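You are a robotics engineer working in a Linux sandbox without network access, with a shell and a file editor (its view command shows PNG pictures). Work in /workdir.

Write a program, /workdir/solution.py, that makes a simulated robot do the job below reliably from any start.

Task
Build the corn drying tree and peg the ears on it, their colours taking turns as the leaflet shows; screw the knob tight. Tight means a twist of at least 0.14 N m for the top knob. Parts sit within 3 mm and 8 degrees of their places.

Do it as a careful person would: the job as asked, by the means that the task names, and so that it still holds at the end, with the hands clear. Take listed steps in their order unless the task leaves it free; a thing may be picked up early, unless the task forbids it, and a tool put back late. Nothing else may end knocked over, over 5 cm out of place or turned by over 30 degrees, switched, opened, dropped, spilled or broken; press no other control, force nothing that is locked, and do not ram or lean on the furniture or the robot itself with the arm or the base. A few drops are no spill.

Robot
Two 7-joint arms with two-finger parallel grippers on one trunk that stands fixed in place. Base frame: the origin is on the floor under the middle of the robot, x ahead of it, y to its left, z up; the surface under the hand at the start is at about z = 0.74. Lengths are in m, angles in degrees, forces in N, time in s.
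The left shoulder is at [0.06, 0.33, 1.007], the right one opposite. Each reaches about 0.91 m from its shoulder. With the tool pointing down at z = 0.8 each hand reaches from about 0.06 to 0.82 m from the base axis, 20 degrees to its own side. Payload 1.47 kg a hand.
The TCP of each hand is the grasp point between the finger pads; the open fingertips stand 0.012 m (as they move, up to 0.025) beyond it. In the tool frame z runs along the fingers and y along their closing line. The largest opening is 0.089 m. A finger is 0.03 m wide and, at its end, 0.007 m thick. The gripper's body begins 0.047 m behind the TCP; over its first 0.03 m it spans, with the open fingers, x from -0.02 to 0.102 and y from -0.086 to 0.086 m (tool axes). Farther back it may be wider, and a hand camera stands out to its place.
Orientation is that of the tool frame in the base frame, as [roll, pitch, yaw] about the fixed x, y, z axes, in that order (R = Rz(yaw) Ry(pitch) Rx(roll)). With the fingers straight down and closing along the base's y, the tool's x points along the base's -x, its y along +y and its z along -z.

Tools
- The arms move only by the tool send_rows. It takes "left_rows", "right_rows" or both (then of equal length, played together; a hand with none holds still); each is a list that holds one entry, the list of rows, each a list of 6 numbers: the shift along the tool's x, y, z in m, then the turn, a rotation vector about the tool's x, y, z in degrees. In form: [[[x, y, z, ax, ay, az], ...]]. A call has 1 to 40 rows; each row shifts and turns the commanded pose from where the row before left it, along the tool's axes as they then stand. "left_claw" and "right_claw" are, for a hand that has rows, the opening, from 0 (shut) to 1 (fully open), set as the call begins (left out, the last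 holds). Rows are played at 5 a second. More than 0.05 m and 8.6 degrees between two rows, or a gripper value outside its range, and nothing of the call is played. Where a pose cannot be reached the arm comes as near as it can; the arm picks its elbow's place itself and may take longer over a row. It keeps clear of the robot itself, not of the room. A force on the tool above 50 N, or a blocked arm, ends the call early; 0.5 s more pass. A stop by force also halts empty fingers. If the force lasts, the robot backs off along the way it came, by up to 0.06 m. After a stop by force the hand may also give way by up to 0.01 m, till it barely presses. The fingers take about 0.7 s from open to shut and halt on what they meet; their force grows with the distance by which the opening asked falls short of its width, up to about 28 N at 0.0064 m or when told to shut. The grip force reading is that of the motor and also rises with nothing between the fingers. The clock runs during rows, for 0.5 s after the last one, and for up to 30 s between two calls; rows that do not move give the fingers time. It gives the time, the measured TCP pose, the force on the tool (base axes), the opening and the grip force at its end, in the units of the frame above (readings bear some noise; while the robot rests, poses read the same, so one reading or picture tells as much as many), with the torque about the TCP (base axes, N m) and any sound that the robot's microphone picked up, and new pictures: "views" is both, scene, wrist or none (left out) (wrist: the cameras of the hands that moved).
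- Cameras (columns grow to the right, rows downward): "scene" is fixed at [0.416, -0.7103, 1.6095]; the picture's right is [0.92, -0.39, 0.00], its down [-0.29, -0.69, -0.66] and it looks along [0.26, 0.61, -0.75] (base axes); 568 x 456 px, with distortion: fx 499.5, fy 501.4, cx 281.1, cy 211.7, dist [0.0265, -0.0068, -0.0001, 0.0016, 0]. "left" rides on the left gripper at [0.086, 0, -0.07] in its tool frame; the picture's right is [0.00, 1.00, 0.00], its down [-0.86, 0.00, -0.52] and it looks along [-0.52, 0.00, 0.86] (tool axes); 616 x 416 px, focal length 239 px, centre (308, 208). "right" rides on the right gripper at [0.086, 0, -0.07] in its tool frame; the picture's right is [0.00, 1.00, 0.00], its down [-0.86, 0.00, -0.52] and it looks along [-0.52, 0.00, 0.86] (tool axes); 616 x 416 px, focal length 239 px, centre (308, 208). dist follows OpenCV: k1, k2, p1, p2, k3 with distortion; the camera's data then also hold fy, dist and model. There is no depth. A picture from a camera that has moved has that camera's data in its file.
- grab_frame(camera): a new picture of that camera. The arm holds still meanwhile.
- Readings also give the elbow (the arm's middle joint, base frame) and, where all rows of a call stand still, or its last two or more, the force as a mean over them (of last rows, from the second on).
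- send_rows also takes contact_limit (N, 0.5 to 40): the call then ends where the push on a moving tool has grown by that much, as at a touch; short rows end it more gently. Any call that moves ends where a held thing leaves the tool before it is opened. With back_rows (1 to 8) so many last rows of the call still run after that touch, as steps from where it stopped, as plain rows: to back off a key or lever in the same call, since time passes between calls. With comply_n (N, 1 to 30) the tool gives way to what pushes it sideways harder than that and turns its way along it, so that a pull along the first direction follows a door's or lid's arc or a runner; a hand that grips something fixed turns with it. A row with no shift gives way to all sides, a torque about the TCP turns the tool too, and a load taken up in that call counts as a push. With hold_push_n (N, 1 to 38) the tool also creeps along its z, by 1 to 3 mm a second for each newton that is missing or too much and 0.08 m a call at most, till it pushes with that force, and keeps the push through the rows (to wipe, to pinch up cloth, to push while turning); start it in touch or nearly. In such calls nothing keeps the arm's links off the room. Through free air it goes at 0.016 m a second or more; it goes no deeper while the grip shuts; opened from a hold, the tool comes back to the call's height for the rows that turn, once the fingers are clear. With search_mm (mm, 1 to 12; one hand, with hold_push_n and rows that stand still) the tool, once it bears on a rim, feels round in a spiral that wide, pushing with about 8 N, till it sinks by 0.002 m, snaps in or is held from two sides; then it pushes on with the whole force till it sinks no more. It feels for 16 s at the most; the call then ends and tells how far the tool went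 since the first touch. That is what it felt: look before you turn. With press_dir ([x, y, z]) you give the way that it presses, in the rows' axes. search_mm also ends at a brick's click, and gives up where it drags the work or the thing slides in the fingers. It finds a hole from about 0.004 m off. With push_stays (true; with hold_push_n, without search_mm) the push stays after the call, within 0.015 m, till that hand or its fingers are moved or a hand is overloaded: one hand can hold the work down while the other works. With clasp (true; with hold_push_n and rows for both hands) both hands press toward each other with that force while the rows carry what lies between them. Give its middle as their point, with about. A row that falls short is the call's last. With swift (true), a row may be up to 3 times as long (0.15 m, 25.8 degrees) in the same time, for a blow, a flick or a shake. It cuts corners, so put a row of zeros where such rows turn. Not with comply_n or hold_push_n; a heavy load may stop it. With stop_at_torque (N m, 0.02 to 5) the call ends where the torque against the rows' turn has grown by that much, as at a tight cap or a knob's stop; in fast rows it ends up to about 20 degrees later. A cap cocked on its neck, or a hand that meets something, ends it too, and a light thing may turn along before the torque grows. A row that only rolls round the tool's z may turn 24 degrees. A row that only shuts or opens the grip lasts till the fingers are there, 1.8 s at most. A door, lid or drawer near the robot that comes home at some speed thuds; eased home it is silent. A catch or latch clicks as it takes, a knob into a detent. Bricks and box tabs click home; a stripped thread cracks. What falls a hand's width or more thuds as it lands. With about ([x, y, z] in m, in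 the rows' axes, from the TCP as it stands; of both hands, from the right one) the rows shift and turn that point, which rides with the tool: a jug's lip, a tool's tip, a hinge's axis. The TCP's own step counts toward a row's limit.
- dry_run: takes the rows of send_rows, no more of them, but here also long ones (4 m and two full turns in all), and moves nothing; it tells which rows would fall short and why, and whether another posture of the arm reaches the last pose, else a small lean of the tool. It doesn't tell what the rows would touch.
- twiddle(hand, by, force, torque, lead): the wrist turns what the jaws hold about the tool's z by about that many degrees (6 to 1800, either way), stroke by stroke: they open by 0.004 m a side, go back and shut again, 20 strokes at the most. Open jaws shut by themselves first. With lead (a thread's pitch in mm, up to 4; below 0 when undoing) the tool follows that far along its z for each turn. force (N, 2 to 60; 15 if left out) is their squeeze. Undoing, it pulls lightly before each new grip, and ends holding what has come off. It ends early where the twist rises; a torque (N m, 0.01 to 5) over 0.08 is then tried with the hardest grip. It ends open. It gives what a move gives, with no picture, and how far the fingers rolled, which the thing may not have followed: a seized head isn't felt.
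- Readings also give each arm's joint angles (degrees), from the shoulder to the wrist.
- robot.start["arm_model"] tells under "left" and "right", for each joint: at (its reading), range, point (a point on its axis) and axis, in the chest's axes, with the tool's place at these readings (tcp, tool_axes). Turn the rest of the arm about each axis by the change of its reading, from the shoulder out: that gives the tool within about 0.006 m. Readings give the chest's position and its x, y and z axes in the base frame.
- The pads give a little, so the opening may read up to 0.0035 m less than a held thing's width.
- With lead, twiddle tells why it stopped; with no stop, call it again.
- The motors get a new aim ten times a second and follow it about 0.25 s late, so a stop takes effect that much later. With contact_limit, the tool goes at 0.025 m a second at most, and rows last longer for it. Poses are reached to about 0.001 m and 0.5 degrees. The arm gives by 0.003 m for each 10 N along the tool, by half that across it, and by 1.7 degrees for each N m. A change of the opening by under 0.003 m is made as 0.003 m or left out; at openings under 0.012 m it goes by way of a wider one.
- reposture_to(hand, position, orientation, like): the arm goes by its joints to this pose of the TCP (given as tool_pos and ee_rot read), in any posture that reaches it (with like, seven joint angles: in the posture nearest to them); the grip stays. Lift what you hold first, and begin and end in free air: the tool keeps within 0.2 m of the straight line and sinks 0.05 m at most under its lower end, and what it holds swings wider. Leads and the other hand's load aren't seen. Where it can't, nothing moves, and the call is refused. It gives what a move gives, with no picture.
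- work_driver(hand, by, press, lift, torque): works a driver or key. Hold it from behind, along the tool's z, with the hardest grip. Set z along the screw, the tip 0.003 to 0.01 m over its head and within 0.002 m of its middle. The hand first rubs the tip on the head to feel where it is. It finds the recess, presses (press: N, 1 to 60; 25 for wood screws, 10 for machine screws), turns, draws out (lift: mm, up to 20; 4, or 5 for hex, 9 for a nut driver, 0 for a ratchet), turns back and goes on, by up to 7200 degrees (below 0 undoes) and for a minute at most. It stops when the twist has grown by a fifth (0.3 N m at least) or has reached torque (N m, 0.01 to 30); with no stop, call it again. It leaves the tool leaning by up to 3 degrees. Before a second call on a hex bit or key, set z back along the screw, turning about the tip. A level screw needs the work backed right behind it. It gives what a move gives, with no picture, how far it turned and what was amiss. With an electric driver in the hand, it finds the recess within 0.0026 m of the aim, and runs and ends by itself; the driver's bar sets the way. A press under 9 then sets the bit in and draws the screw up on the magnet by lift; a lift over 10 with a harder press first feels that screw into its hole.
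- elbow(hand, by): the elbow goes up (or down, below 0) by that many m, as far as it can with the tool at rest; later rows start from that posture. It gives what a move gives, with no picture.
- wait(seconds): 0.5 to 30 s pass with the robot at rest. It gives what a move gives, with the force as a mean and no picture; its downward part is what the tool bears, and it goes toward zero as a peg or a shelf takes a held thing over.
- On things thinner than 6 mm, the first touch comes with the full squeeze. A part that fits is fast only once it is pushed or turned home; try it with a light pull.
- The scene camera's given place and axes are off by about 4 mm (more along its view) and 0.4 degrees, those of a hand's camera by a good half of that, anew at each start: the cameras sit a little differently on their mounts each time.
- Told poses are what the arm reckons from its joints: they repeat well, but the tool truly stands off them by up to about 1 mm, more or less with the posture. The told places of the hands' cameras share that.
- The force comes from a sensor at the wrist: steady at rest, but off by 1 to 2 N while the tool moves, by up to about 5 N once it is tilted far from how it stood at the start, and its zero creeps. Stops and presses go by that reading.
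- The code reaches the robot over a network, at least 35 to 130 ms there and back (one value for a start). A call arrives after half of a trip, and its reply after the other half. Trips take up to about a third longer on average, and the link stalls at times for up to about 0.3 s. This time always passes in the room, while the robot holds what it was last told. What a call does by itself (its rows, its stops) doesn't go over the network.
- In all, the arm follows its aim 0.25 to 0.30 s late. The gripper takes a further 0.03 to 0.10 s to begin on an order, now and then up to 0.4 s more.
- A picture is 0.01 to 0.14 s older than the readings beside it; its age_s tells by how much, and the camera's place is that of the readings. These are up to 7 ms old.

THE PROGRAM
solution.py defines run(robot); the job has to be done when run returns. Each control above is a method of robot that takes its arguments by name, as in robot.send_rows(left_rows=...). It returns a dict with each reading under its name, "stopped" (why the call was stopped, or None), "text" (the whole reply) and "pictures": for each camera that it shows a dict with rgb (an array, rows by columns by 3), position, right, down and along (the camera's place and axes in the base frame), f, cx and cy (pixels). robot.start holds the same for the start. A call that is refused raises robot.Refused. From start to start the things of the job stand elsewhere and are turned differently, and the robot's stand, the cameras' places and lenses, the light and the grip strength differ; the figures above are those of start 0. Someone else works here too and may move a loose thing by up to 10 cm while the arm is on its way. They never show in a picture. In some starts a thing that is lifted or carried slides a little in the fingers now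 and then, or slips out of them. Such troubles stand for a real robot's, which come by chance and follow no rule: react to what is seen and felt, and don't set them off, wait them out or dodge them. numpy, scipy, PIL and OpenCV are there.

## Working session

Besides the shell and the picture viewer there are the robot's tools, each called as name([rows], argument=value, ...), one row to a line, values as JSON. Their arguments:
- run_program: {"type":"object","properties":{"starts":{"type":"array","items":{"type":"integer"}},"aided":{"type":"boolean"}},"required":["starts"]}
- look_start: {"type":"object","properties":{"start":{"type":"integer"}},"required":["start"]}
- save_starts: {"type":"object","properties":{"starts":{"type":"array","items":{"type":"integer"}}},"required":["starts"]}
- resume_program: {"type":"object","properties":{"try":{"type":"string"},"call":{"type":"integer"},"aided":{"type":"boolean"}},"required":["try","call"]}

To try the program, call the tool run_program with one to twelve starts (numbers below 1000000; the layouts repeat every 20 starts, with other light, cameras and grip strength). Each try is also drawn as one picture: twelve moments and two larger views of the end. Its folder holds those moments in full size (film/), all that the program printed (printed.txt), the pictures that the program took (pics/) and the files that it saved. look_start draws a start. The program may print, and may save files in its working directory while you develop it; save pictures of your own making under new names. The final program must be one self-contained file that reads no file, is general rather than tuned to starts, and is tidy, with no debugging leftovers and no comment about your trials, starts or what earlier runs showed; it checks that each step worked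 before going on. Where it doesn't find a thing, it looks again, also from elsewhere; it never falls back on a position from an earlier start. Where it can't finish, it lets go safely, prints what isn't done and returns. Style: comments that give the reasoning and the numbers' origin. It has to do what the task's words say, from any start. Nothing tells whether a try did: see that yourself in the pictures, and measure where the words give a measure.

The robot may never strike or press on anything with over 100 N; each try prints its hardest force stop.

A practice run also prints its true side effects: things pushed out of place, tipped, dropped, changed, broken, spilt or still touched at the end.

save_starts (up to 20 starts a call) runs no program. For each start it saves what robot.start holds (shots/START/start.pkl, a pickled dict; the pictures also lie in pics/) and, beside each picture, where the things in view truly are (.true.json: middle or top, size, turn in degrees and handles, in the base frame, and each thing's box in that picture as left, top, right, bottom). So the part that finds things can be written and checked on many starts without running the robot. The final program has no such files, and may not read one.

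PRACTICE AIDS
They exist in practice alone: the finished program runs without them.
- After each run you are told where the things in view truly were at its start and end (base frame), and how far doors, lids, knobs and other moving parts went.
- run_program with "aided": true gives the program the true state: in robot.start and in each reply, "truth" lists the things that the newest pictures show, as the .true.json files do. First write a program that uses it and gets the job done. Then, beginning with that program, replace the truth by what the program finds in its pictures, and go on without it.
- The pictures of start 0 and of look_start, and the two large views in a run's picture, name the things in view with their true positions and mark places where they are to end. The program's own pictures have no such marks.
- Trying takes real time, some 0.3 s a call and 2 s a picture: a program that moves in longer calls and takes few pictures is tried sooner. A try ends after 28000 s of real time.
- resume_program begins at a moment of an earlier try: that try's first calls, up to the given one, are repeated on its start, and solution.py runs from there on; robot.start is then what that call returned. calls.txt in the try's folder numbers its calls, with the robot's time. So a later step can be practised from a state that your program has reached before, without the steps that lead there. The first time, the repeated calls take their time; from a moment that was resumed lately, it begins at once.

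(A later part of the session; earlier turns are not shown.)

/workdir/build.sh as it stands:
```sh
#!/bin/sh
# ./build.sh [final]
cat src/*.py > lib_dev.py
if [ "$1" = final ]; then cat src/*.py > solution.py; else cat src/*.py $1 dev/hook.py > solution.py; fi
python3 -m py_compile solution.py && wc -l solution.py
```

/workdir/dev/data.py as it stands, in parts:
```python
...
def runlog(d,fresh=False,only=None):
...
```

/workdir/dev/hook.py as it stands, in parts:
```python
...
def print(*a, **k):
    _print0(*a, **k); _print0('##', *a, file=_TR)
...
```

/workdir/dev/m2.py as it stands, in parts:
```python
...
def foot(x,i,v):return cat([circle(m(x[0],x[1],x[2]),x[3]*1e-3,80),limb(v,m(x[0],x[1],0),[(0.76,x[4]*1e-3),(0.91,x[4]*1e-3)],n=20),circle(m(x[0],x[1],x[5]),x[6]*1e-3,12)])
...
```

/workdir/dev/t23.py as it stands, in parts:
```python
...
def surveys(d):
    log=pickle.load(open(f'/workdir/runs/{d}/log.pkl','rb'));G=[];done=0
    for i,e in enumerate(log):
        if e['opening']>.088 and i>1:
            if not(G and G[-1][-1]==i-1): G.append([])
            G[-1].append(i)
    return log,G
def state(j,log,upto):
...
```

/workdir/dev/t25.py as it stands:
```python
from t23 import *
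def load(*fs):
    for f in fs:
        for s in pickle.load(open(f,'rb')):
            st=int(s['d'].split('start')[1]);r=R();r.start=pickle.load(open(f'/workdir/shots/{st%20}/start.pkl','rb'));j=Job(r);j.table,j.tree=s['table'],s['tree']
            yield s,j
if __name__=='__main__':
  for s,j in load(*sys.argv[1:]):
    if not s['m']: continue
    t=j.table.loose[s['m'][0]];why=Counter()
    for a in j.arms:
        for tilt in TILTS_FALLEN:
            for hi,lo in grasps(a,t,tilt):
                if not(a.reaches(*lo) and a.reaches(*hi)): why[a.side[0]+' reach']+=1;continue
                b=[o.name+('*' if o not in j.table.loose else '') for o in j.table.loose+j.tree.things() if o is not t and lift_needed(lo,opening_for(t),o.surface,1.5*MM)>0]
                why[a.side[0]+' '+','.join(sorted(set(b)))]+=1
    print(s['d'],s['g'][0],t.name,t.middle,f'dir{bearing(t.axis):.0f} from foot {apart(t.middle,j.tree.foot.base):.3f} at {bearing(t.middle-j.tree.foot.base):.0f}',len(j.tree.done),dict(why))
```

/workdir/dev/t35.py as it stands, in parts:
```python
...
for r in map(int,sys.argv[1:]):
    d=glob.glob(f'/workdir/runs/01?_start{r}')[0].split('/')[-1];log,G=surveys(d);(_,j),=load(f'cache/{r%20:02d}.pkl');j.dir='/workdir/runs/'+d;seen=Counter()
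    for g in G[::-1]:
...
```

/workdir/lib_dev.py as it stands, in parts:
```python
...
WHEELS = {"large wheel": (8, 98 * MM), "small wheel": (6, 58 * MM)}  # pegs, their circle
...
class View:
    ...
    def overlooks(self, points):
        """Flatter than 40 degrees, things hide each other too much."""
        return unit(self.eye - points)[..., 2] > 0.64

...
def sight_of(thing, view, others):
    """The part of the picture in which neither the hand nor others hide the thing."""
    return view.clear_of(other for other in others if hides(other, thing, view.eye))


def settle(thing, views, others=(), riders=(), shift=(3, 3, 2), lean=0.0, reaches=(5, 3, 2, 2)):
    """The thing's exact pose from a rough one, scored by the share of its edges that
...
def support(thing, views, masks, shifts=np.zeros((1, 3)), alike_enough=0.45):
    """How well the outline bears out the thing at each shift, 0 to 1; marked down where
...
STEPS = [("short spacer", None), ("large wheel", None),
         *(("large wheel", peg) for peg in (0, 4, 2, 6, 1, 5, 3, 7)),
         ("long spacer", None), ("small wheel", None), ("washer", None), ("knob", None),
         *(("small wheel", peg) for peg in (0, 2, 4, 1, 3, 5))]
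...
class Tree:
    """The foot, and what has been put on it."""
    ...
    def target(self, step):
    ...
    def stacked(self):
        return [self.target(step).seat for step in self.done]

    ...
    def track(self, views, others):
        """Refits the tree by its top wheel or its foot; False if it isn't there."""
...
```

```bash
cd /workdir && awk '/DROP knob/{f=1} f' runs/014_start111/trace.txt | grep "tighten\|find_knob" | cut -c1-420 | head -30
```

```text
438.7 r insist/tighten/reach_down/feel [ 572.5 -119.4  939.5] h19 t-0 w38.9 F[0.8 0.1 0.4] Tz0.0 q[5, 18, 20, 99, -7, 64, 8] e[20, -30, 127]  
489.3 r work/insist/tighten/command [ 572.1 -119.9  939.3] h19 t1 w44.3 F[0.9 0.2 0.1] Tz0.0 q[11, 17, 13, 100, -4, 62, 6] e[19, -29, 127]  fingers rolled: 720.0 | strokes: 6
540.8 r work/insist/tighten/command [ 572.1 -119.8  936.8] h18 t1 w44.3 F[0.9 0.6 0.1] Tz0.0 q[13, 17, 11, 101, -3, 62, 6] e[19, -29, 127]  fingers rolled: 720.0 | strokes: 6
599.2 r work/insist/tighten/command [ 572.4 -119.8  934.7] h23 t1 w44.3 F[ 0.9  0.3 -0.1] Tz0.0 q[13, 17, 11, 101, -3, 62, 2] e[19, -29, 127]  fingers rolled: 692.0 | strokes: 7 | stopped: the twist at the wrist rose to the torque asked for
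600.6 r tighten/withdraw/_move1/move [ 571.8 -119.8  976.2] h23 t1 w44.3 F[ 0.8  0.3 -0.1] Tz0.0 q[13, 16, 11, 96, -3, 68, 2] e[18, -29, 128] PIC58 
```

```bash
cd /workdir; ./build.sh; cp -r src dev/src_015
```

```text
1740 solution.py
```

run_program(starts=[120,121,122,123,124,125,126,127,128,129,130,131])

```text
start 120: the program ran to its end; ended at 694 s after 187 calls; force stops 0; side effects: none; picture: runs/015_start120/film.png
truly, at the start (base frame, m): drying tree foot middle [0.616, -0.098, 0.827], turned -176.0 degrees; short spacer middle [0.448, -0.064, 0.754], turned -92.0 degrees; large peg wheel middle [0.538, -0.357, 0.758], turned -91.0 degrees; yellow corn ear middle [0.78, 0.364, 0.772], turned 71.0 degrees; red corn ear middle [0.514, 0.212, 0.776], turned -110.0 degrees; yellow corn ear middle [0.781, 0.256, 0.772], turned 32.0 degrees; red corn ear middle [0.444, 0.369, 0.772], turned -14.0 degrees; yellow corn ear middle [0.462, 0.127, 0.776], turned 112.0 degrees; red corn ear middle [0.595, 0.22, 0.776], turned -90.0 degrees; yellow corn ear middle [0.627, 0.386, 0.772], turned 38.0 degrees; red corn ear middle [0.595, 0.154, 0.776], turned -90.0 degrees; long spacer middle [0.445, -0.177, 0.774], turned -92.0 degrees; small peg wheel middle [0.72, -0.36, 0.758], turned -91.0 degrees; purple corn ear middle [0.784, 0.196, 0.772], turned -3.0 degrees; cream corn ear middle [0.634, 0.295, 0.776], turned 119.0 degrees; purple corn ear middle [0.513, 0.278, 0.776], turned -67.0 degrees
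truly, at the end (base frame, m): drying tree foot middle [0.616, -0.098, 0.827], turned -176.0 degrees; large peg wheel middle [0.616, -0.098, 0.791], turned -70.0 degrees; yellow corn ear middle [0.708, -0.063, 0.817], turned 70.0 degrees; red corn ear middle [0.527, -0.057, 0.817], turned -145.0 degrees; yellow corn ear middle [0.65, -0.189, 0.817], turned -3.0 degrees; red corn ear middle [0.657, -0.009, 0.817], turned -49.0 degrees; yellow corn ear middle [0.581, -0.006, 0.817], turned 106.0 degrees; red corn ear middle [0.575, -0.186, 0.817], turned -116.0 degrees; yellow corn ear middle [0.524, -0.131, 0.817], turned -7.0 degrees; red corn ear middle [0.705, -0.138, 0.817], turned -108.0 degrees; long spacer middle [0.617, -0.098, 0.833], turned -134.0 degrees; small peg wheel middle [0.616, -0.098, 0.877], turned -40.0 degrees; purple corn ear middle [0.67, -0.078, 0.903], turned 32.0 degrees; cream corn ear middle [0.626, -0.042, 0.903], turned 135.0 degrees; purple corn ear middle [0.572, -0.061, 0.903], turned -113.0 degrees; cream corn ear middle [0.562, -0.118, 0.903], turned 111.0 degrees
Done: the tree is built, the knob is tight and all ears are pegged.
real 1477 cpu 42 pics 70

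start 121: the program ran to its end; ended at 731 s after 197 calls; force stops 0; side effects: none; picture: runs/015_start121/film.png
truly, at the start (base frame, m): drying tree foot middle [0.68, 0.007, 0.827], turned 148.0 degrees; short spacer middle [0.498, 0.063, 0.754], turned -86.0 degrees; large peg wheel middle [0.593, -0.279, 0.758], turned -90.0 degrees; yellow corn ear middle [0.775, 0.386, 0.776], turned -90.0 degrees; red corn ear middle [0.626, 0.319, 0.776], turned 145.0 degrees; yellow corn ear middle [0.71, 0.32, 0.776], turned -90.0 degrees; red corn ear middle [0.471, 0.476, 0.772], turned -1.0 degrees; yellow corn ear middle [0.515, 0.254, 0.776], turned -90.0 degrees; red corn ear middle [0.816, 0.452, 0.772], turned -130.0 degrees; yellow corn ear middle [0.68, 0.463, 0.772], turned 134.0 degrees; red corn ear middle [0.645, 0.254, 0.776], turned -90.0 degrees; long spacer middle [0.505, -0.05, 0.774], turned -86.0 degrees; small peg wheel middle [0.775, -0.277, 0.758], turned -90.0 degrees; purple corn ear middle [0.774, 0.292, 0.776], turned -3.0 degrees; cream corn ear middle [0.645, 0.386, 0.776], turned -90.0 degrees; purple corn ear middle [0.535, 0.398, 0.776], turned -142.0 degrees
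truly, at the end (base frame, m): drying tree foot middle [0.656, -0.031, 0.827], turned 148.0 degrees; short spacer middle [0.656, -0.031, 0.767], turned -59.0 degrees; large peg wheel middle [0.656, -0.031, 0.791], turned -29.0 degrees; yellow corn ear middle [0.629, 0.064, 0.817], turned -128.0 degrees; red corn ear middle [0.57, 0.017, 0.817], turned 23.0 degrees; yellow corn ear middle [0.562, -0.057, 0.817], turned -133.0 degrees; red corn ear middle [0.608, -0.116, 0.817], turned -116.0 degrees; yellow corn ear middle [0.683, -0.125, 0.817], turned -58.0 degrees; yellow corn ear middle [0.75, -0.003, 0.817], turned 160.0 degrees; red corn ear middle [0.741, -0.078, 0.817], turned -94.0 degrees; long spacer middle [0.657, -0.031, 0.833], turned -69.0 degrees; small peg wheel middle [0.656, -0.031, 0.877], turned -75.0 degrees; purple corn ear middle [0.6, -0.017, 0.903], turned -30.0 degrees; cream corn ear middle [0.616, -0.071, 0.903], turned -154.0 degrees; purple corn ear middle [0.697, 0.01, 0.903], turned 103.0 degrees; cream corn ear middle [0.641, 0.025, 0.903], turned -93.0 degrees
Done: the tree is built, the knob is tight and all ears are pegged.
real 1585 cpu 39 pics 72

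start 122: the program ran to its end; ended at 689 s after 190 calls; force stops 0; side effects: none; picture: runs/015_start122/film.png
truly, at the start (base frame, m): drying tree foot middle [0.571, -0.033, 0.827], turned -98.0 degrees; short spacer middle [0.338, -0.044, 0.754], turned -92.0 degrees; large peg wheel middle [0.439, -0.341, 0.758], turned -89.0 degrees; yellow corn ear middle [0.625, 0.286, 0.776], turned -90.0 degrees; red corn ear middle [0.416, 0.232, 0.776], turned -63.0 degrees; yellow corn ear middle [0.681, 0.257, 0.772], turned 25.0 degrees; red corn ear middle [0.408, 0.36, 0.772], turned -78.0 degrees; yellow corn ear middle [0.379, 0.136, 0.776], turned -176.0 degrees; red corn ear middle [0.685, 0.319, 0.772], turned 9.0 degrees; yellow corn ear middle [0.566, 0.4, 0.772], turned -139.0 degrees; red corn ear middle [0.495, 0.154, 0.776], turned -90.0 degrees; long spacer middle [0.333, -0.157, 0.774], turned -92.0 degrees; small peg wheel middle [0.621, -0.339, 0.758], turned -89.0 degrees; purple corn ear middle [0.614, 0.17, 0.776], turned 66.0 degrees; cream corn ear middle [0.568, 0.246, 0.776], turned 134.0 degrees; purple corn ear middle [0.47, 0.365, 0.772], turned 101.0 degrees
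truly, at the end (base frame, m): drying tree foot middle [0.571, -0.033, 0.827], turned -98.0 degrees; large peg wheel middle [0.57, -0.033, 0.791], turned -60.0 degrees; yellow corn ear middle [0.485, -0.081, 0.817], turned -135.0 degrees; red corn ear middle [0.476, -0.007, 0.817], turned -102.0 degrees; yellow corn ear middle [0.522, 0.053, 0.817], turned 48.0 degrees; red corn ear middle [0.597, 0.063, 0.817], turned -144.0 degrees; yellow corn ear middle [0.618, -0.118, 0.817], turned 126.0 degrees; red corn ear middle [0.545, -0.127, 0.817], turned -40.0 degrees; yellow corn ear middle [0.656, 0.016, 0.817], turned -178.0 degrees; red corn ear middle [0.664, -0.059, 0.817], turned -65.0 degrees; long spacer middle [0.571, -0.033, 0.833], turned -107.0 degrees; small peg wheel middle [0.571, -0.033, 0.877], turned -31.0 degrees; purple corn ear middle [0.522, -0.003, 0.903], turned 40.0 degrees; cream corn ear middle [0.521, -0.06, 0.903], turned 99.0 degrees; purple corn ear middle [0.622, -0.004, 0.903], turned 102.0 degrees; cream corn ear middle [0.572, 0.026, 0.903], turned -25.0 degrees
Done: the tree is built, the knob is tight and all ears are pegged.
real 1476 cpu 45 pics 70

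start 123: the program ran to its end; ended at 693 s after 186 calls; force stops 0; side effects: none; picture: runs/015_start123/film.png
truly, at the start (base frame, m): drying tree foot middle [0.502, 0.069, 0.827], turned -70.0 degrees; short spacer middle [0.304, 0.066, 0.754], turned -91.0 degrees; large peg wheel middle [0.388, -0.26, 0.758], turned -90.0 degrees; yellow corn ear middle [0.586, 0.401, 0.776], turned -37.0 degrees; red corn ear middle [0.312, 0.477, 0.772], turned -66.0 degrees; yellow corn ear middle [0.596, 0.459, 0.772], turned 56.0 degrees; red corn ear middle [0.337, 0.396, 0.776], turned 115.0 degrees; yellow corn ear middle [0.315, 0.254, 0.776], turned -90.0 degrees; red corn ear middle [0.445, 0.32, 0.776], turned -90.0 degrees; yellow corn ear middle [0.5, 0.465, 0.772], turned 93.0 degrees; red corn ear middle [0.365, 0.227, 0.776], turned -157.0 degrees; long spacer middle [0.301, -0.047, 0.774], turned -91.0 degrees; small peg wheel middle [0.57, -0.26, 0.758], turned -90.0 degrees; purple corn ear middle [0.554, 0.293, 0.776], turned 121.0 degrees; cream corn ear middle [0.445, 0.386, 0.776], turned -90.0 degrees; purple corn ear middle [0.398, 0.343, 0.776], turned -72.0 degrees
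truly, at the end (base frame, m): drying tree foot middle [0.502, 0.069, 0.827], turned -70.0 degrees; short spacer middle [0.502, 0.069, 0.767], turned -78.0 degrees; large peg wheel middle [0.502, 0.069, 0.791], turned -64.0 degrees; red corn ear middle [0.535, 0.162, 0.817], turned -122.0 degrees; yellow corn ear middle [0.414, 0.027, 0.817], turned -27.0 degrees; red corn ear middle [0.469, -0.024, 0.817], turned 62.0 degrees; yellow corn ear middle [0.545, -0.019, 0.817], turned -105.0 degrees; red corn ear middle [0.41, 0.101, 0.817], turned -113.0 degrees; yellow corn ear middle [0.591, 0.111, 0.817], turned 59.0 degrees; red corn ear middle [0.594, 0.037, 0.817], turned 149.0 degrees; long spacer middle [0.502, 0.069, 0.833], turned -102.0 degrees; small peg wheel middle [0.502, 0.069, 0.877], turned -64.0 degrees; purple corn ear middle [0.445, 0.073, 0.903], turned 55.0 degrees; cream corn ear middle [0.469, 0.022, 0.903], turned -135.0 degrees; purple corn ear middle [0.535, 0.116, 0.903], turned -56.0 degrees; cream corn ear middle [0.477, 0.121, 0.903], turned 143.0 degrees
Done: the tree is built, the knob is tight and all ears are pegged.
real 1416 cpu 44 pics 70

start 124: the program ran to its end; ended at 717 s after 195 calls; force stops 0; side effects: none; picture: runs/015_start124/film.png
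truly, at the start (base frame, m): drying tree foot middle [0.606, -0.058, 0.827], turned -2.0 degrees; short spacer middle [0.41, 0.032, 0.754], turned -93.0 degrees; large peg wheel middle [0.488, -0.319, 0.758], turned -93.0 degrees; yellow corn ear middle [0.657, 0.271, 0.776], turned 18.0 degrees; red corn ear middle [0.437, 0.429, 0.772], turned -17.0 degrees; yellow corn ear middle [0.668, 0.361, 0.776], turned -62.0 degrees; red corn ear middle [0.489, 0.398, 0.772], turned 91.0 degrees; yellow corn ear middle [0.415, 0.204, 0.776], turned -90.0 degrees; red corn ear middle [0.545, 0.27, 0.776], turned -90.0 degrees; yellow corn ear middle [0.548, 0.427, 0.772], turned -70.0 degrees; red corn ear middle [0.545, 0.204, 0.776], turned -90.0 degrees; long spacer middle [0.405, -0.081, 0.774], turned -93.0 degrees; small peg wheel middle [0.67, -0.328, 0.758], turned -93.0 degrees; purple corn ear middle [0.73, 0.279, 0.772], turned 141.0 degrees; cream corn ear middle [0.545, 0.336, 0.776], turned -90.0 degrees; purple corn ear middle [0.4, 0.297, 0.776], turned 73.0 degrees
truly, at the end (base frame, m): drying tree foot middle [0.606, -0.058, 0.827], turned -2.0 degrees; short spacer middle [0.606, -0.059, 0.767], turned -92.0 degrees; large peg wheel middle [0.605, -0.058, 0.791], turned -58.0 degrees; yellow corn ear middle [0.657, -0.141, 0.817], turned 26.0 degrees; red corn ear middle [0.628, 0.038, 0.817], turned -53.0 degrees; yellow corn ear middle [0.523, -0.11, 0.817], turned -117.0 degrees; red corn ear middle [0.584, -0.153, 0.817], turned 95.0 degrees; yellow corn ear middle [0.554, 0.025, 0.817], turned 1.0 degrees; red corn ear middle [0.7, -0.08, 0.817], turned 117.0 degrees; yellow corn ear middle [0.688, -0.006, 0.817], turned -162.0 degrees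; red corn ear middle [0.509, -0.036, 0.817], turned -102.0 degrees; long spacer middle [0.605, -0.058, 0.833], turned -110.0 degrees; small peg wheel middle [0.606, -0.058, 0.877], turned -86.0 degrees; purple corn ear middle [0.654, -0.026, 0.903], turned 150.0 degrees; cream corn ear middle [0.601, 0.0, 0.903], turned -124.0 degrees; purple corn ear middle [0.554, -0.033, 0.903], turned 40.0 degrees
Done: the tree is built, the knob is tight and all ears are pegged.
real 1492 cpu 42 pics 70

start 125: the program ran to its end; ended at 721 s after 188 calls; force stops 0; side effects: none; picture: runs/015_start125/film.png
truly, at the start (base frame, m): drying tree foot middle [0.641, -0.04, 0.827], turned -86.0 degrees; short spacer middle [0.396, 0.04, 0.754], turned -83.0 degrees; large peg wheel middle [0.488, -0.31, 0.758], turned -90.0 degrees; yellow corn ear middle [0.675, 0.336, 0.776], turned -90.0 degrees; red corn ear middle [0.443, 0.43, 0.772], turned 117.0 degrees; yellow corn ear middle [0.621, 0.229, 0.776], turned -156.0 degrees; red corn ear middle [0.364, 0.369, 0.772], turned -123.0 degrees; yellow corn ear middle [0.662, 0.178, 0.776], turned 107.0 degrees; red corn ear middle [0.726, 0.337, 0.772], turned 59.0 degrees; yellow corn ear middle [0.599, 0.355, 0.776], turned -47.0 degrees; red corn ear middle [0.545, 0.204, 0.776], turned -90.0 degrees; long spacer middle [0.411, -0.072, 0.774], turned -83.0 degrees; small peg wheel middle [0.67, -0.31, 0.758], turned -90.0 degrees; purple corn ear middle [0.675, 0.27, 0.776], turned -90.0 degrees; cream corn ear middle [0.571, 0.444, 0.772], turned -111.0 degrees; purple corn ear middle [0.508, 0.267, 0.776], turned -84.0 degrees
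truly, at the end (base frame, m): drying tree foot middle [0.641, -0.04, 0.827], turned -86.0 degrees; short spacer middle [0.641, -0.04, 0.767], turned -7.0 degrees; large peg wheel middle [0.641, -0.04, 0.791], turned -60.0 degrees; yellow corn ear middle [0.555, -0.088, 0.817], turned -155.0 degrees; red corn ear middle [0.667, 0.055, 0.817], turned 71.0 degrees; yellow corn ear middle [0.592, 0.046, 0.817], turned -171.0 degrees; red corn ear middle [0.546, -0.014, 0.817], turned 164.0 degrees; yellow corn ear middle [0.689, -0.125, 0.817], turned 34.0 degrees; red corn ear middle [0.615, -0.134, 0.817], turned 14.0 degrees; yellow corn ear middle [0.726, 0.009, 0.817], turned -51.0 degrees; red corn ear middle [0.735, -0.066, 0.817], turned -62.0 degrees; long spacer middle [0.641, -0.04, 0.833], turned -84.0 degrees; small peg wheel middle [0.641, -0.04, 0.877], turned -88.0 degrees; purple corn ear middle [0.69, -0.01, 0.903], turned -82.0 degrees; cream corn ear middle [0.639, 0.018, 0.903], turned -174.0 degrees; purple corn ear middle [0.59, -0.013, 0.903], turned -128.0 degrees
Done: the tree is built, the knob is tight and all ears are pegged.
real 1467 cpu 42 pics 70

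start 126: the program ran to its end; ended at 722 s after 199 calls; force stops 0; side effects: none; picture: runs/015_start126/film.png
truly, at the start (base frame, m): drying tree foot middle [0.599, 0.049, 0.827], turned -94.0 degrees; short spacer middle [0.36, 0.039, 0.754], turned -86.0 degrees; large peg wheel middle [0.438, -0.31, 0.758], turned -90.0 degrees; yellow corn ear middle [0.497, 0.251, 0.776], turned -160.0 degrees; red corn ear middle [0.37, 0.252, 0.776], turned -80.0 degrees; yellow corn ear middle [0.667, 0.395, 0.772], turned 128.0 degrees; red corn ear middle [0.473, 0.426, 0.772], turned -73.0 degrees; yellow corn ear middle [0.365, 0.204, 0.776], turned -90.0 degrees; red corn ear middle [0.679, 0.255, 0.772], turned -154.0 degrees; yellow corn ear middle [0.56, 0.336, 0.776], turned -90.0 degrees; red corn ear middle [0.495, 0.204, 0.776], turned -90.0 degrees; long spacer middle [0.369, -0.074, 0.774], turned -86.0 degrees; small peg wheel middle [0.62, -0.31, 0.758], turned -90.0 degrees; purple corn ear middle [0.592, 0.413, 0.772], turned -35.0 degrees; cream corn ear middle [0.495, 0.336, 0.776], turned -90.0 degrees; purple corn ear middle [0.406, 0.31, 0.776], turned -106.0 degrees
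truly, at the end (base frame, m): drying tree foot middle [0.599, 0.049, 0.827], turned -94.0 degrees; large peg wheel middle [0.598, 0.049, 0.791], turned -51.0 degrees; yellow corn ear middle [0.537, 0.126, 0.817], turned -107.0 degrees; red corn ear middle [0.501, 0.06, 0.817], turned -133.0 degrees; yellow corn ear middle [0.674, 0.111, 0.817], turned 104.0 degrees; red corn ear middle [0.609, 0.147, 0.817], turned -110.0 degrees; yellow corn ear middle [0.66, -0.027, 0.817], turned -55.0 degrees; red corn ear middle [0.588, -0.048, 0.817], turned 177.0 degrees; yellow corn ear middle [0.523, -0.012, 0.817], turned -135.0 degrees; red corn ear middle [0.695, 0.039, 0.817], turned -83.0 degrees; long spacer middle [0.599, 0.049, 0.833], turned -97.0 degrees; small peg wheel middle [0.599, 0.049, 0.877], turned -80.0 degrees; purple corn ear middle [0.643, 0.086, 0.903], turned -38.0 degrees; cream corn ear middle [0.555, 0.013, 0.903], turned -125.0 degrees; purple corn ear middle [0.545, 0.069, 0.903], turned -130.0 degrees; cream corn ear middle [0.589, 0.106, 0.903], turned -71.0 degrees
Mishap: the fingers did not close on the small wheel
Done: the tree is built, the knob is tight and all ears are pegged.
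real 1571 cpu 52 pics 77

start 127: the program ran to its end; ended at 680 s after 185 calls; force stops 0; side effects: none; picture: runs/015_start127/film.png
truly, at the start (base frame, m): drying tree foot middle [0.562, 0.094, 0.827], turned 175.0 degrees; short spacer middle [0.403, 0.034, 0.754], turned -96.0 degrees; large peg wheel middle [0.488, -0.26, 0.758], turned -90.0 degrees; yellow corn ear middle [0.734, 0.461, 0.772], turned 164.0 degrees; red corn ear middle [0.428, 0.337, 0.776], turned 166.0 degrees; yellow corn ear middle [0.638, 0.337, 0.776], turned 99.0 degrees; red corn ear middle [0.383, 0.457, 0.772], turned -7.0 degrees; yellow corn ear middle [0.415, 0.254, 0.776], turned -90.0 degrees; red corn ear middle [0.545, 0.32, 0.776], turned -90.0 degrees; yellow corn ear middle [0.602, 0.41, 0.776], turned -59.0 degrees; red corn ear middle [0.674, 0.23, 0.776], turned 38.0 degrees; long spacer middle [0.391, -0.079, 0.774], turned -96.0 degrees; small peg wheel middle [0.67, -0.26, 0.758], turned -90.0 degrees; purple corn ear middle [0.687, 0.369, 0.776], turned 88.0 degrees; cream corn ear middle [0.595, 0.49, 0.772], turned -74.0 degrees; purple corn ear middle [0.481, 0.466, 0.772], turned 116.0 degrees
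truly, at the end (base frame, m): drying tree foot middle [0.562, 0.094, 0.827], turned 175.0 degrees; short spacer middle [0.562, 0.094, 0.767], turned -88.0 degrees; large peg wheel middle [0.562, 0.094, 0.791], turned -66.0 degrees; yellow corn ear middle [0.473, 0.055, 0.817], turned 121.0 degrees; red corn ear middle [0.471, 0.129, 0.817], turned 91.0 degrees; yellow corn ear middle [0.522, 0.183, 0.817], turned 73.0 degrees; red corn ear middle [0.598, 0.186, 0.817], turned -40.0 degrees; yellow corn ear middle [0.602, 0.005, 0.817], turned -139.0 degrees; red corn ear middle [0.527, 0.003, 0.817], turned -114.0 degrees; yellow corn ear middle [0.652, 0.134, 0.817], turned -83.0 degrees; red corn ear middle [0.653, 0.059, 0.817], turned -24.0 degrees; long spacer middle [0.562, 0.094, 0.833], turned -100.0 degrees; small peg wheel middle [0.562, 0.094, 0.877], turned -64.0 degrees; purple corn ear middle [0.505, 0.098, 0.903], turned 56.0 degrees; cream corn ear middle [0.536, 0.147, 0.903], turned -98.0 degrees; purple corn ear middle [0.594, 0.142, 0.903], turned 124.0 degrees
Done: the tree is built, the knob is tight and all ears are pegged.
real 1402 cpu 45 pics 70

start 128: the program ran to its end; ended at 709 s after 194 calls; force stops 0; side effects: none; picture: runs/015_start128/film.png
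truly, at the start (base frame, m): drying tree foot middle [0.515, -0.109, 0.827], turned -108.0 degrees; short spacer middle [0.345, -0.038, 0.754], turned -93.0 degrees; large peg wheel middle [0.438, -0.36, 0.758], turned -90.0 degrees; yellow corn ear middle [0.625, 0.258, 0.776], turned -21.0 degrees; red corn ear middle [0.434, 0.349, 0.772], turned -45.0 degrees; yellow corn ear middle [0.606, 0.364, 0.772], turned -103.0 degrees; red corn ear middle [0.328, 0.345, 0.772], turned 91.0 degrees; yellow corn ear middle [0.365, 0.154, 0.776], turned -90.0 degrees; red corn ear middle [0.495, 0.22, 0.776], turned -90.0 degrees; yellow corn ear middle [0.566, 0.267, 0.776], turned -176.0 degrees; red corn ear middle [0.519, 0.147, 0.776], turned -91.0 degrees; long spacer middle [0.339, -0.15, 0.774], turned -93.0 degrees; small peg wheel middle [0.62, -0.36, 0.758], turned -90.0 degrees; purple corn ear middle [0.61, 0.195, 0.776], turned 174.0 degrees; cream corn ear middle [0.542, 0.357, 0.772], turned 98.0 degrees; purple corn ear middle [0.45, 0.237, 0.776], turned -81.0 degrees
truly, at the end (base frame, m): drying tree foot middle [0.515, -0.109, 0.827], turned -108.0 degrees; short spacer middle [0.515, -0.109, 0.767], turned -93.0 degrees; large peg wheel middle [0.515, -0.109, 0.791], turned -61.0 degrees; yellow corn ear middle [0.468, -0.023, 0.817], turned -8.0 degrees; red corn ear middle [0.543, -0.014, 0.817], turned -92.0 degrees; yellow corn ear middle [0.601, -0.061, 0.817], turned -138.0 degrees; red corn ear middle [0.488, -0.203, 0.817], turned 64.0 degrees; yellow corn ear middle [0.562, -0.194, 0.817], turned -36.0 degrees; red corn ear middle [0.421, -0.081, 0.817], turned -145.0 degrees; yellow corn ear middle [0.43, -0.155, 0.817], turned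 128.0 degrees; red corn ear middle [0.609, -0.136, 0.817], turned -155.0 degrees; long spacer middle [0.515, -0.109, 0.833], turned -136.0 degrees; small peg wheel middle [0.515, -0.109, 0.877], turned -61.0 degrees; purple corn ear middle [0.572, -0.109, 0.903], turned -160.0 degrees; cream corn ear middle [0.544, -0.058, 0.903], turned 43.0 degrees; purple corn ear middle [0.486, -0.059, 0.903], turned -107.0 degrees
Done: the tree is built, the knob is tight and all ears are pegged.
real 1508 cpu 45 pics 70

start 129: the program ran to its end; ended at 726 s after 202 calls; force stops 0; side effects: none; picture: runs/015_start129/film.png
truly, at the start (base frame, m): drying tree foot middle [0.682, -0.176, 0.827], turned -150.0 degrees; short spacer middle [0.438, -0.109, 0.754], turned -86.0 degrees; large peg wheel middle [0.537, -0.471, 0.758], turned -94.0 degrees; yellow corn ear middle [0.725, 0.186, 0.776], turned -90.0 degrees; red corn ear middle [0.45, 0.194, 0.776], turned -11.0 degrees; yellow corn ear middle [0.732, 0.067, 0.776], turned -20.0 degrees; red corn ear middle [0.475, 0.275, 0.772], turned 24.0 degrees; yellow corn ear middle [0.465, 0.054, 0.776], turned -90.0 degrees; red corn ear middle [0.599, 0.094, 0.776], turned -32.0 degrees; yellow corn ear middle [0.589, 0.258, 0.772], turned 40.0 degrees; red corn ear middle [0.609, 0.036, 0.776], turned 64.0 degrees; long spacer middle [0.446, -0.222, 0.774], turned -86.0 degrees; small peg wheel middle [0.719, -0.485, 0.758], turned -94.0 degrees; purple corn ear middle [0.784, 0.173, 0.772], turned -122.0 degrees; cream corn ear middle [0.611, 0.155, 0.776], turned 104.0 degrees; purple corn ear middle [0.47, 0.154, 0.776], turned -129.0 degrees
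truly, at the end (base frame, m): drying tree foot middle [0.604, -0.125, 0.827], turned -157.0 degrees; large peg wheel middle [0.603, -0.124, 0.791], turned -57.0 degrees; yellow corn ear middle [0.522, -0.178, 0.817], turned -126.0 degrees; red corn ear middle [0.584, -0.22, 0.817], turned 37.0 degrees; yellow corn ear middle [0.657, -0.205, 0.817], turned -6.0 degrees; red corn ear middle [0.623, -0.027, 0.817], turned -1.0 degrees; yellow corn ear middle [0.549, -0.042, 0.817], turned -108.0 degrees; red corn ear middle [0.507, -0.105, 0.817], turned -53.0 degrees; yellow corn ear middle [0.685, -0.07, 0.817], turned 44.0 degrees; red corn ear middle [0.699, -0.143, 0.817], turned 35.0 degrees; long spacer middle [0.604, -0.125, 0.833], turned -47.0 degrees; small peg wheel middle [0.604, -0.125, 0.877], turned -58.0 degrees; purple corn ear middle [0.577, -0.176, 0.903], turned -103.0 degrees; cream corn ear middle [0.631, -0.073, 0.903], turned 70.0 degrees; purple corn ear middle [0.573, -0.076, 0.903], turned -145.0 degrees; cream corn ear middle [0.546, -0.127, 0.903], turned 123.0 degrees
Done: the tree is built, the knob is tight and all ears are pegged.
real 1514 cpu 46 pics 73

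start 130: the program ran to its end; ended at 727 s after 198 calls; force stops 0; side effects: none; picture: runs/015_start130/film.png
truly, at the start (base frame, m): drying tree foot middle [0.593, 0.016, 0.827], turned 48.0 degrees; short spacer middle [0.408, 0.077, 0.754], turned -92.0 degrees; large peg wheel middle [0.49, -0.273, 0.758], turned -90.0 degrees; yellow corn ear middle [0.735, 0.272, 0.772], turned -153.0 degrees; red corn ear middle [0.481, 0.468, 0.772], turned -42.0 degrees; yellow corn ear middle [0.61, 0.32, 0.776], turned -90.0 degrees; red corn ear middle [0.455, 0.374, 0.776], turned 120.0 degrees; yellow corn ear middle [0.415, 0.254, 0.776], turned -90.0 degrees; red corn ear middle [0.545, 0.32, 0.776], turned -90.0 degrees; yellow corn ear middle [0.61, 0.386, 0.776], turned -90.0 degrees; red corn ear middle [0.661, 0.24, 0.776], turned -163.0 degrees; long spacer middle [0.404, -0.036, 0.774], turned -92.0 degrees; small peg wheel middle [0.672, -0.275, 0.758], turned -90.0 degrees; purple corn ear middle [0.699, 0.458, 0.772], turned 97.0 degrees; cream corn ear middle [0.572, 0.493, 0.772], turned 4.0 degrees; purple corn ear middle [0.525, 0.37, 0.776], turned 171.0 degrees
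truly, at the end (base frame, m): drying tree foot middle [0.593, 0.016, 0.827], turned 48.0 degrees; large peg wheel middle [0.593, 0.016, 0.791], turned -75.0 degrees; yellow corn ear middle [0.618, -0.078, 0.817], turned 169.0 degrees; red corn ear middle [0.643, 0.101, 0.817], turned -76.0 degrees; yellow corn ear middle [0.499, -0.008, 0.817], turned -93.0 degrees; red corn ear middle [0.543, -0.068, 0.817], turned 75.0 degrees; yellow corn ear middle [0.568, 0.111, 0.817], turned -95.0 degrees; red corn ear middle [0.509, 0.065, 0.817], turned -134.0 degrees; yellow corn ear middle [0.688, 0.041, 0.817], turned -83.0 degrees; red corn ear middle [0.677, -0.034, 0.817], turned 144.0 degrees; long spacer middle [0.593, 0.016, 0.833], turned -101.0 degrees; small peg wheel middle [0.593, 0.016, 0.877], turned -77.0 degrees; purple corn ear middle [0.635, 0.055, 0.903], turned 91.0 degrees; cream corn ear middle [0.58, 0.072, 0.903], turned -31.0 degrees; purple corn ear middle [0.538, 0.032, 0.903], turned 136.0 degrees; cream corn ear middle [0.551, -0.024, 0.903], turned -113.0 degrees
Mishap: the fingers did not close on the small wheel
Done: the tree is built, the knob is tight and all ears are pegged.
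real 1328 cpu 50 pics 77

start 131: the program ran to its end; ended at 749 s after 206 calls; force stops 0; side effects: none; picture: runs/015_start131/film.png
truly, at the start (base frame, m): drying tree foot middle [0.572, -0.12, 0.827], turned 101.0 degrees; short spacer middle [0.341, -0.104, 0.754], turned -93.0 degrees; large peg wheel middle [0.432, -0.424, 0.758], turned -94.0 degrees; yellow corn ear middle [0.633, 0.262, 0.776], turned -139.0 degrees; red corn ear middle [0.47, 0.233, 0.776], turned -23.0 degrees; yellow corn ear middle [0.56, 0.17, 0.776], turned -90.0 degrees; red corn ear middle [0.347, 0.256, 0.776], turned -67.0 degrees; yellow corn ear middle [0.351, 0.079, 0.776], turned -7.0 degrees; red corn ear middle [0.685, 0.19, 0.772], turned -60.0 degrees; yellow corn ear middle [0.395, 0.334, 0.772], turned -45.0 degrees; red corn ear middle [0.495, 0.104, 0.776], turned -90.0 degrees; long spacer middle [0.334, -0.216, 0.774], turned -93.0 degrees; small peg wheel middle [0.613, -0.438, 0.758], turned -94.0 degrees; purple corn ear middle [0.625, 0.17, 0.776], turned -90.0 degrees; cream corn ear middle [0.539, 0.295, 0.772], turned -161.0 degrees; purple corn ear middle [0.43, 0.17, 0.776], turned -90.0 degrees
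truly, at the end (base frame, m): drying tree foot middle [0.572, -0.12, 0.827], turned 101.0 degrees; large peg wheel middle [0.572, -0.12, 0.791], turned -57.0 degrees; yellow corn ear middle [0.654, -0.066, 0.817], turned 176.0 degrees; red corn ear middle [0.476, -0.1, 0.817], turned -106.0 degrees; yellow corn ear middle [0.518, -0.038, 0.817], turned -107.0 degrees; red corn ear middle [0.592, -0.024, 0.817], turned -82.0 degrees; yellow corn ear middle [0.625, -0.201, 0.817], turned -53.0 degrees; red corn ear middle [0.553, -0.216, 0.817], turned -88.0 degrees; yellow corn ear middle [0.491, -0.174, 0.817], turned -133.0 degrees; red corn ear middle [0.667, -0.139, 0.817], turned -81.0 degrees; long spacer middle [0.573, -0.12, 0.833], turned -98.0 degrees; small peg wheel middle [0.572, -0.12, 0.877], turned -56.0 degrees; purple corn ear middle [0.548, -0.172, 0.903], turned -89.0 degrees; cream corn ear middle [0.597, -0.068, 0.903], turned -146.0 degrees; purple corn ear middle [0.54, -0.072, 0.903], turned -107.0 degrees; cream corn ear middle [0.515, -0.124, 0.903], turned 57.0 degrees
Mishap: the right hand was stopped: stopped in row 5 (right hand): the held thing left the tool; the commanded pose is now the measured one
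Done: the tree is built, the knob is tight and all ears are pegged.
real 1569 cpu 50 pics 79
```

```bash
cd /workdir; for r in 126 130 131; do grep -B7 -A12 "## Mishap" runs/015_start$r/trace.txt | grep -v "fit place_exactly .* ear\|travel/go/move.*w8[89]\|rest/go" | sed -e 's/ q\[[^]]*\] e\[[^]]*\]//' | cut -c1-170; echo; done
```

```text
309.0 r add/put/withdraw/move [599.   50.6 958.7] h40 t0 w36.1 F[0.  0.3 0.3] Tz0.01 PIC40 
      fit confirm long spacer [599.7  51.7 803.3] d[1.9 2.4 0.3] ax[-1.  -2.4] yaw39.0 s0.73 n1
313.2 r pick/travel/go/move [ 617.  -308.9  848. ] h-15 t12 w42.1 F[-0.1  0.   0.1] Tz0.0 PIC41 
      fit place_exactly small wheel [ 619.5 -309.3  744. ] d[0.3 0.2 0. ] ax[0. 0.] yaw30.1 s0.93 n1
317.0 r take/pick/reach_down/feel [ 617.8 -309.3  781.8] h-15 t12 w42.1 F[ 0.1 -0.1  0.1] Tz0.01  
318.2 r take/pick/grip/set_opening [ 617.7 -309.2  781.7] h-15 t12 w0.0 F[0.  0.  0.4] Tz0.0  
319.4 r take/pick/grip/set_opening [ 617.7 -309.2  781.7] h-15 t12 w42.1 F[-0.1 -0.1  0.1] Tz0.01  
## Mishap: the fingers did not close on the small wheel
      fit track large wheel [597.6  48.4 777.3] d[-0.1 -0.9  0.3] ax[0.1 0. ] yaw38.9 s0.87 n6
      fit confirm small wheel [597.7  48.8 862.5] d[ 0.   0.4 -0.5] ax[-1.   1.2] yaw24.8 s0.27 n4
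      fit place_exactly small wheel [ 538.4 -305.7  744. ] d[-0.1  0.3  0. ] ax[0. 0.] yaw24.1 s0.89 n4
      fit place_exactly small wheel [ 538.4 -305.7  744. ] d[-0.6  0.8  0. ] ax[0. 0.] yaw24.2 s0.89 n4
      fit place_exactly small wheel [ 538.4 -305.7  744. ] d[-0.6  0.8  0. ] ax[0. 0.] yaw24.1 s0.88 n4

316.1 r add/put/withdraw/move [592.8  15.5 958.4] h30 t0 w35.2 F[0.5 0.  0.1] Tz-0.01 PIC40 
      fit confirm long spacer [592.6  16.9 803. ] d[ 0.5  0.6 -0. ] ax[ 0.4 -1.2] yaw14.9 s0.74 n1
319.9 r pick/travel/go/move [ 672.1 -273.1  845.2] h15 t-0 w42.5 F[ 0.7  0.1 -0.4] Tz-0.01 PIC41 
      fit place_exactly small wheel [ 672.2 -274.5  744. ] d[ 0.4 -0.1  0. ] ax[0. 0.] yaw29.7 s0.94 n1
323.7 r take/pick/reach_down/feel [ 672.8 -274.3  779.8] h15 t-0 w42.5 F[ 0.5  0.  -0.2] Tz-0.01  
325.0 r take/pick/grip/set_opening [ 672.7 -274.3  779.4] h15 t0 w5.9 F[ 0.5  0.1 -0.1] Tz-0.01  
326.2 r take/pick/grip/set_opening [ 672.7 -274.3  779.4] h15 t0 w42.2 F[ 0.5  0.1 -0.1] Tz-0.01  
## Mishap: the fingers did not close on the small wheel
      fit track large wheel [592.4  16.2 778.1] d[ 0.4 -0.1  1.1] ax[0.  0.1] yaw14.7 s0.91 n6
      fit confirm small wheel [593.5  16.6 864.6] d[1.  0.4 1.6] ax[ 1.5 -1.9] yaw46.4 s0.29 n4
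      fit place_exactly small wheel [ 621.2 -303.6  744. ] d[-0.3  1.4  0. ] ax[0. 0.] yaw31.7 s0.95 n4
      fit place_exactly washer [404.9  21.6 744. ] d[0.9 0.1 0. ] ax[0. 0.] yaw0.0 s0.91 n6
      fit place_exactly knob [409.4 133.6 744. ] d[-0.6 -1.4  0. ] ax[0. 0.] yaw0.0 s0.76 n5

342.9 r add/put/withdraw/move [ 572.5 -120.4  958.6] h19 t0 w42.4 F[-0.3 -0.3  0.2] Tz-0.01 PIC43 
      fit confirm small wheel [ 572.5 -119.7  862.1] d[ 1.1  0.2 -0.9] ax[-0. -0.] yaw3.6 s0.88 n1
346.1 r pick/travel/go/move [ 336.5 -159.2  845.1] h35 t-0 w33.2 F[-0.2 -0.2  0.2] Tz-0.01 PIC44 
      fit place_exactly washer [ 337.1 -159.7  744. ] d[1.  0.8 0. ] ax[0. 0.] yaw0.0 s0.85 n1
350.2 r take/pick/reach_down/feel [ 336.8 -159.1  769.8] h35 t-0 w33.2 F[ 0.1 -0.3  0.2] Tz-0.01  
351.2 r take/pick/grip/set_opening [ 336.5 -159.4  770.4] h35 t-0 w23.6 F[-0.2 -0.4  0.2] Tz0.0  
353.1 r line_up/travel/go/move [ 385.2 -152.1  870.9] h32 t-0 w0.0 F[-0.2 -0.2  0. ] Tz-0.01 PIC45 stopped in row 5 (right hand): the held thing left the tool; the comman
## Mishap: the right hand was stopped: stopped in row 5 (right hand): the held thing left the tool; the commanded pose is now the measured one
      fit track small wheel [ 573.  -119.8  863.2] d[ 0.6 -0.   0.2] ax[-0.2 -0.5] yaw3.5 s0.87 n6
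      fit confirm washer [ 571.9 -120.9  884.4] d[-1.1 -1.  -4.6] ax[-1.1 -1.1] yaw33.5 s0.50 n4
      fit place_exactly washer [ 325.9 -135.   744. ] d[-0.1  0.   0. ] ax[0. 0.] yaw0.0 s0.89 n4
      fit place_exactly washer [ 325.9 -134.9  744. ] d[-0.6  0.1  0. ] ax[0. 0.] yaw0.0 s0.89 n4
      fit place_exactly washer [ 322.9 -134.9  744.6] d[-2.2  0.1 -4.1] ax[30.  -1.2] yaw-0.5 s0.86 n4
```

View /workdir/runs/015_start131/film.png

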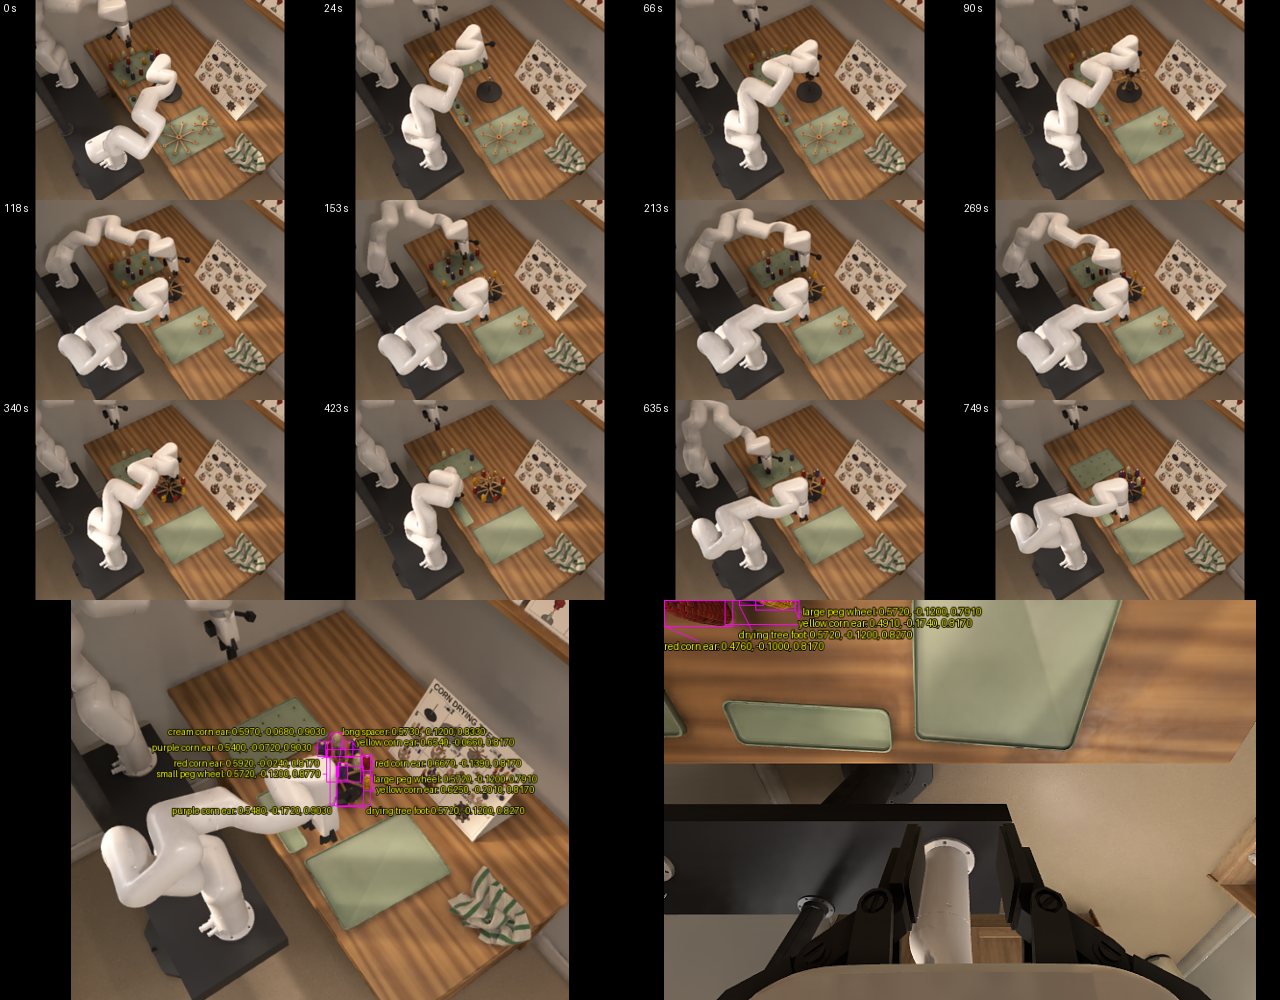

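```bash
cd /workdir/dev && cat > t36.py <<'E'
# offline: margins of Tree.confirm in surveys: the last done step (present) and the next one (absent)
from t25 import *
def stats(tree,step,views):
    seat,others=tree.target(step).seat,tree.stacked()
    views=[v for v in views if v.overlooks(seat.base)] or views
    if seat.kind in WHEELS: return ''
    fit=settle(seat,views,others,shift=(1.5,1.5,1),lean=2);masks=[sight_of(fit,v,others) for v in views]
    return f"{seat.name} s{fit.score:.2f} sup{support(fit,views,masks,alike_enough=0)[0]:.2f} col{support(fit,views,masks)[0]:.2f} d{np.linalg.norm(fit.middle-seat.middle)*1000:.1f} n{len(views)}"
for d in sys.argv[1:]:
    r=int(d.split('start')[1]);d=d.split('/')[-1];log,G=surveys(d);(_,j),=load(f'cache/{r%20:02d}.pkl');j.dir='/workdir/runs/'+d;seen=Counter()
    for g in G[1:]:
        if len(g)<6: continue
        state(j,log,g[0]);n=len(j.tree.done);seen[n]+=1
        if seen[n]>1: continue
        V=[v for v in runlog(d,only=g[:6]) if v]
        if not j.tree.track([v for v in V if v.overlooks(j.tree.foot.base)],[]): continue
        nxt=next((s for s in STEPS[STEPS.index(j.tree.done[-1]) if n else 0:] if s not in j.tree.done and (s[1] is None or not d.startswith('012'))),None)
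        a=stats(j.tree,nxt,V) if nxt else '';b=stats(j.tree,j.tree.done.pop(),V) if n else ''
        if a: print('absent ',a,d,flush=True)
        if b: print('present',b,d,flush=True)
E
(timeout 570 python3 t36.py ../runs/012* ../runs/014* ../runs/015* > /tmp/a 2>&1 & timeout 570 python3 t36.py ../runs/013* ../runs/010* > /tmp/b 2>&1; wait); cat /tmp/a /tmp/b | sort | awk '{k=$1 $2; c[k]++; l[k,c[k]]=$0} END{for(k in c){ for(i=1;i<=c[k];i++) if((k~/^absent/ && i>c[k]-4)||(k~/^present/ && i<5)) print l[k,i], "of", c[k]}}' | sort
```

```text
absent  cream ear s0.34 sup0.20 col0.02 d2.2 n4 013_start100 of 1
absent  knob s0.45 sup0.17 col0.02 d2.3 n2 013_start114 of 14
absent  knob s0.84 sup0.67 col0.67 d1.3 n4 013_start100 of 14
absent  knob s0.85 sup0.73 col0.73 d1.3 n2 013_start110 of 14
absent  knob s0.91 sup0.77 col0.77 d0.8 n4 014_start118 of 14
absent  long spacer s0.42 sup0.06 col0.02 d2.5 n6 012_start90 of 7
absent  long spacer s0.42 sup0.16 col0.06 d2.3 n4 012_start87 of 7
absent  long spacer s0.48 sup0.27 col0.08 d2.4 n6 012_start86 of 7
absent  long spacer s0.49 sup0.13 col0.04 d3.1 n4 012_start80 of 7
absent  short spacer s0.24 sup-0.04 col-0.00 d0.4 n6 013_start115 of 16
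absent  short spacer s0.28 sup-0.11 col-0.03 d2.1 n6 012_start84 of 16
absent  short spacer s0.84 sup0.62 col0.62 d0.5 n6 012_start81 of 16
absent  short spacer s0.85 sup0.58 col0.58 d0.6 n6 012_start80 of 16
absent  washer s0.34 sup0.21 col0.11 d2.0 n3 013_start106 of 9
absent  washer s0.38 sup0.25 col0.11 d3.3 n4 012_start86 of 9
absent  washer s0.38 sup0.28 col0.15 d2.5 n3 014_start106 of 9
absent  washer s0.50 sup0.27 col0.12 d4.8 n4 015_start131 of 9
present cream ear s0.84 sup0.64 col0.64 d1.3 n4 013_start100 of 1
present long spacer s0.69 sup0.52 col0.32 d1.0 n4 012_start80 of 12
present long spacer s0.73 sup0.53 col0.27 d0.9 n6 015_start126 of 12
present long spacer s0.78 sup0.56 col0.25 d0.5 n6 013_start106 of 12
present long spacer s0.78 sup0.57 col0.25 d0.8 n6 014_start106 of 12
present short spacer s0.76 sup0.48 col0.46 d1.0 n6 013_start110 of 12
present short spacer s0.77 sup0.53 col0.53 d1.5 n6 013_start114 of 12
present short spacer s0.78 sup0.58 col0.58 d0.9 n6 012_start81 of 12
present short spacer s0.80 sup0.58 col0.58 d0.6 n6 013_start115 of 12
present washer s0.34 sup0.21 col0.02 d1.3 n2 013_start110 of 14
present washer s0.52 sup0.44 col0.19 d0.9 n4 013_start100 of 14
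present washer s0.64 sup0.37 col0.15 d1.2 n4 014_start118 of 14
present washer s0.71 sup0.72 col0.11 d1.3 n2 013_start114 of 14
```

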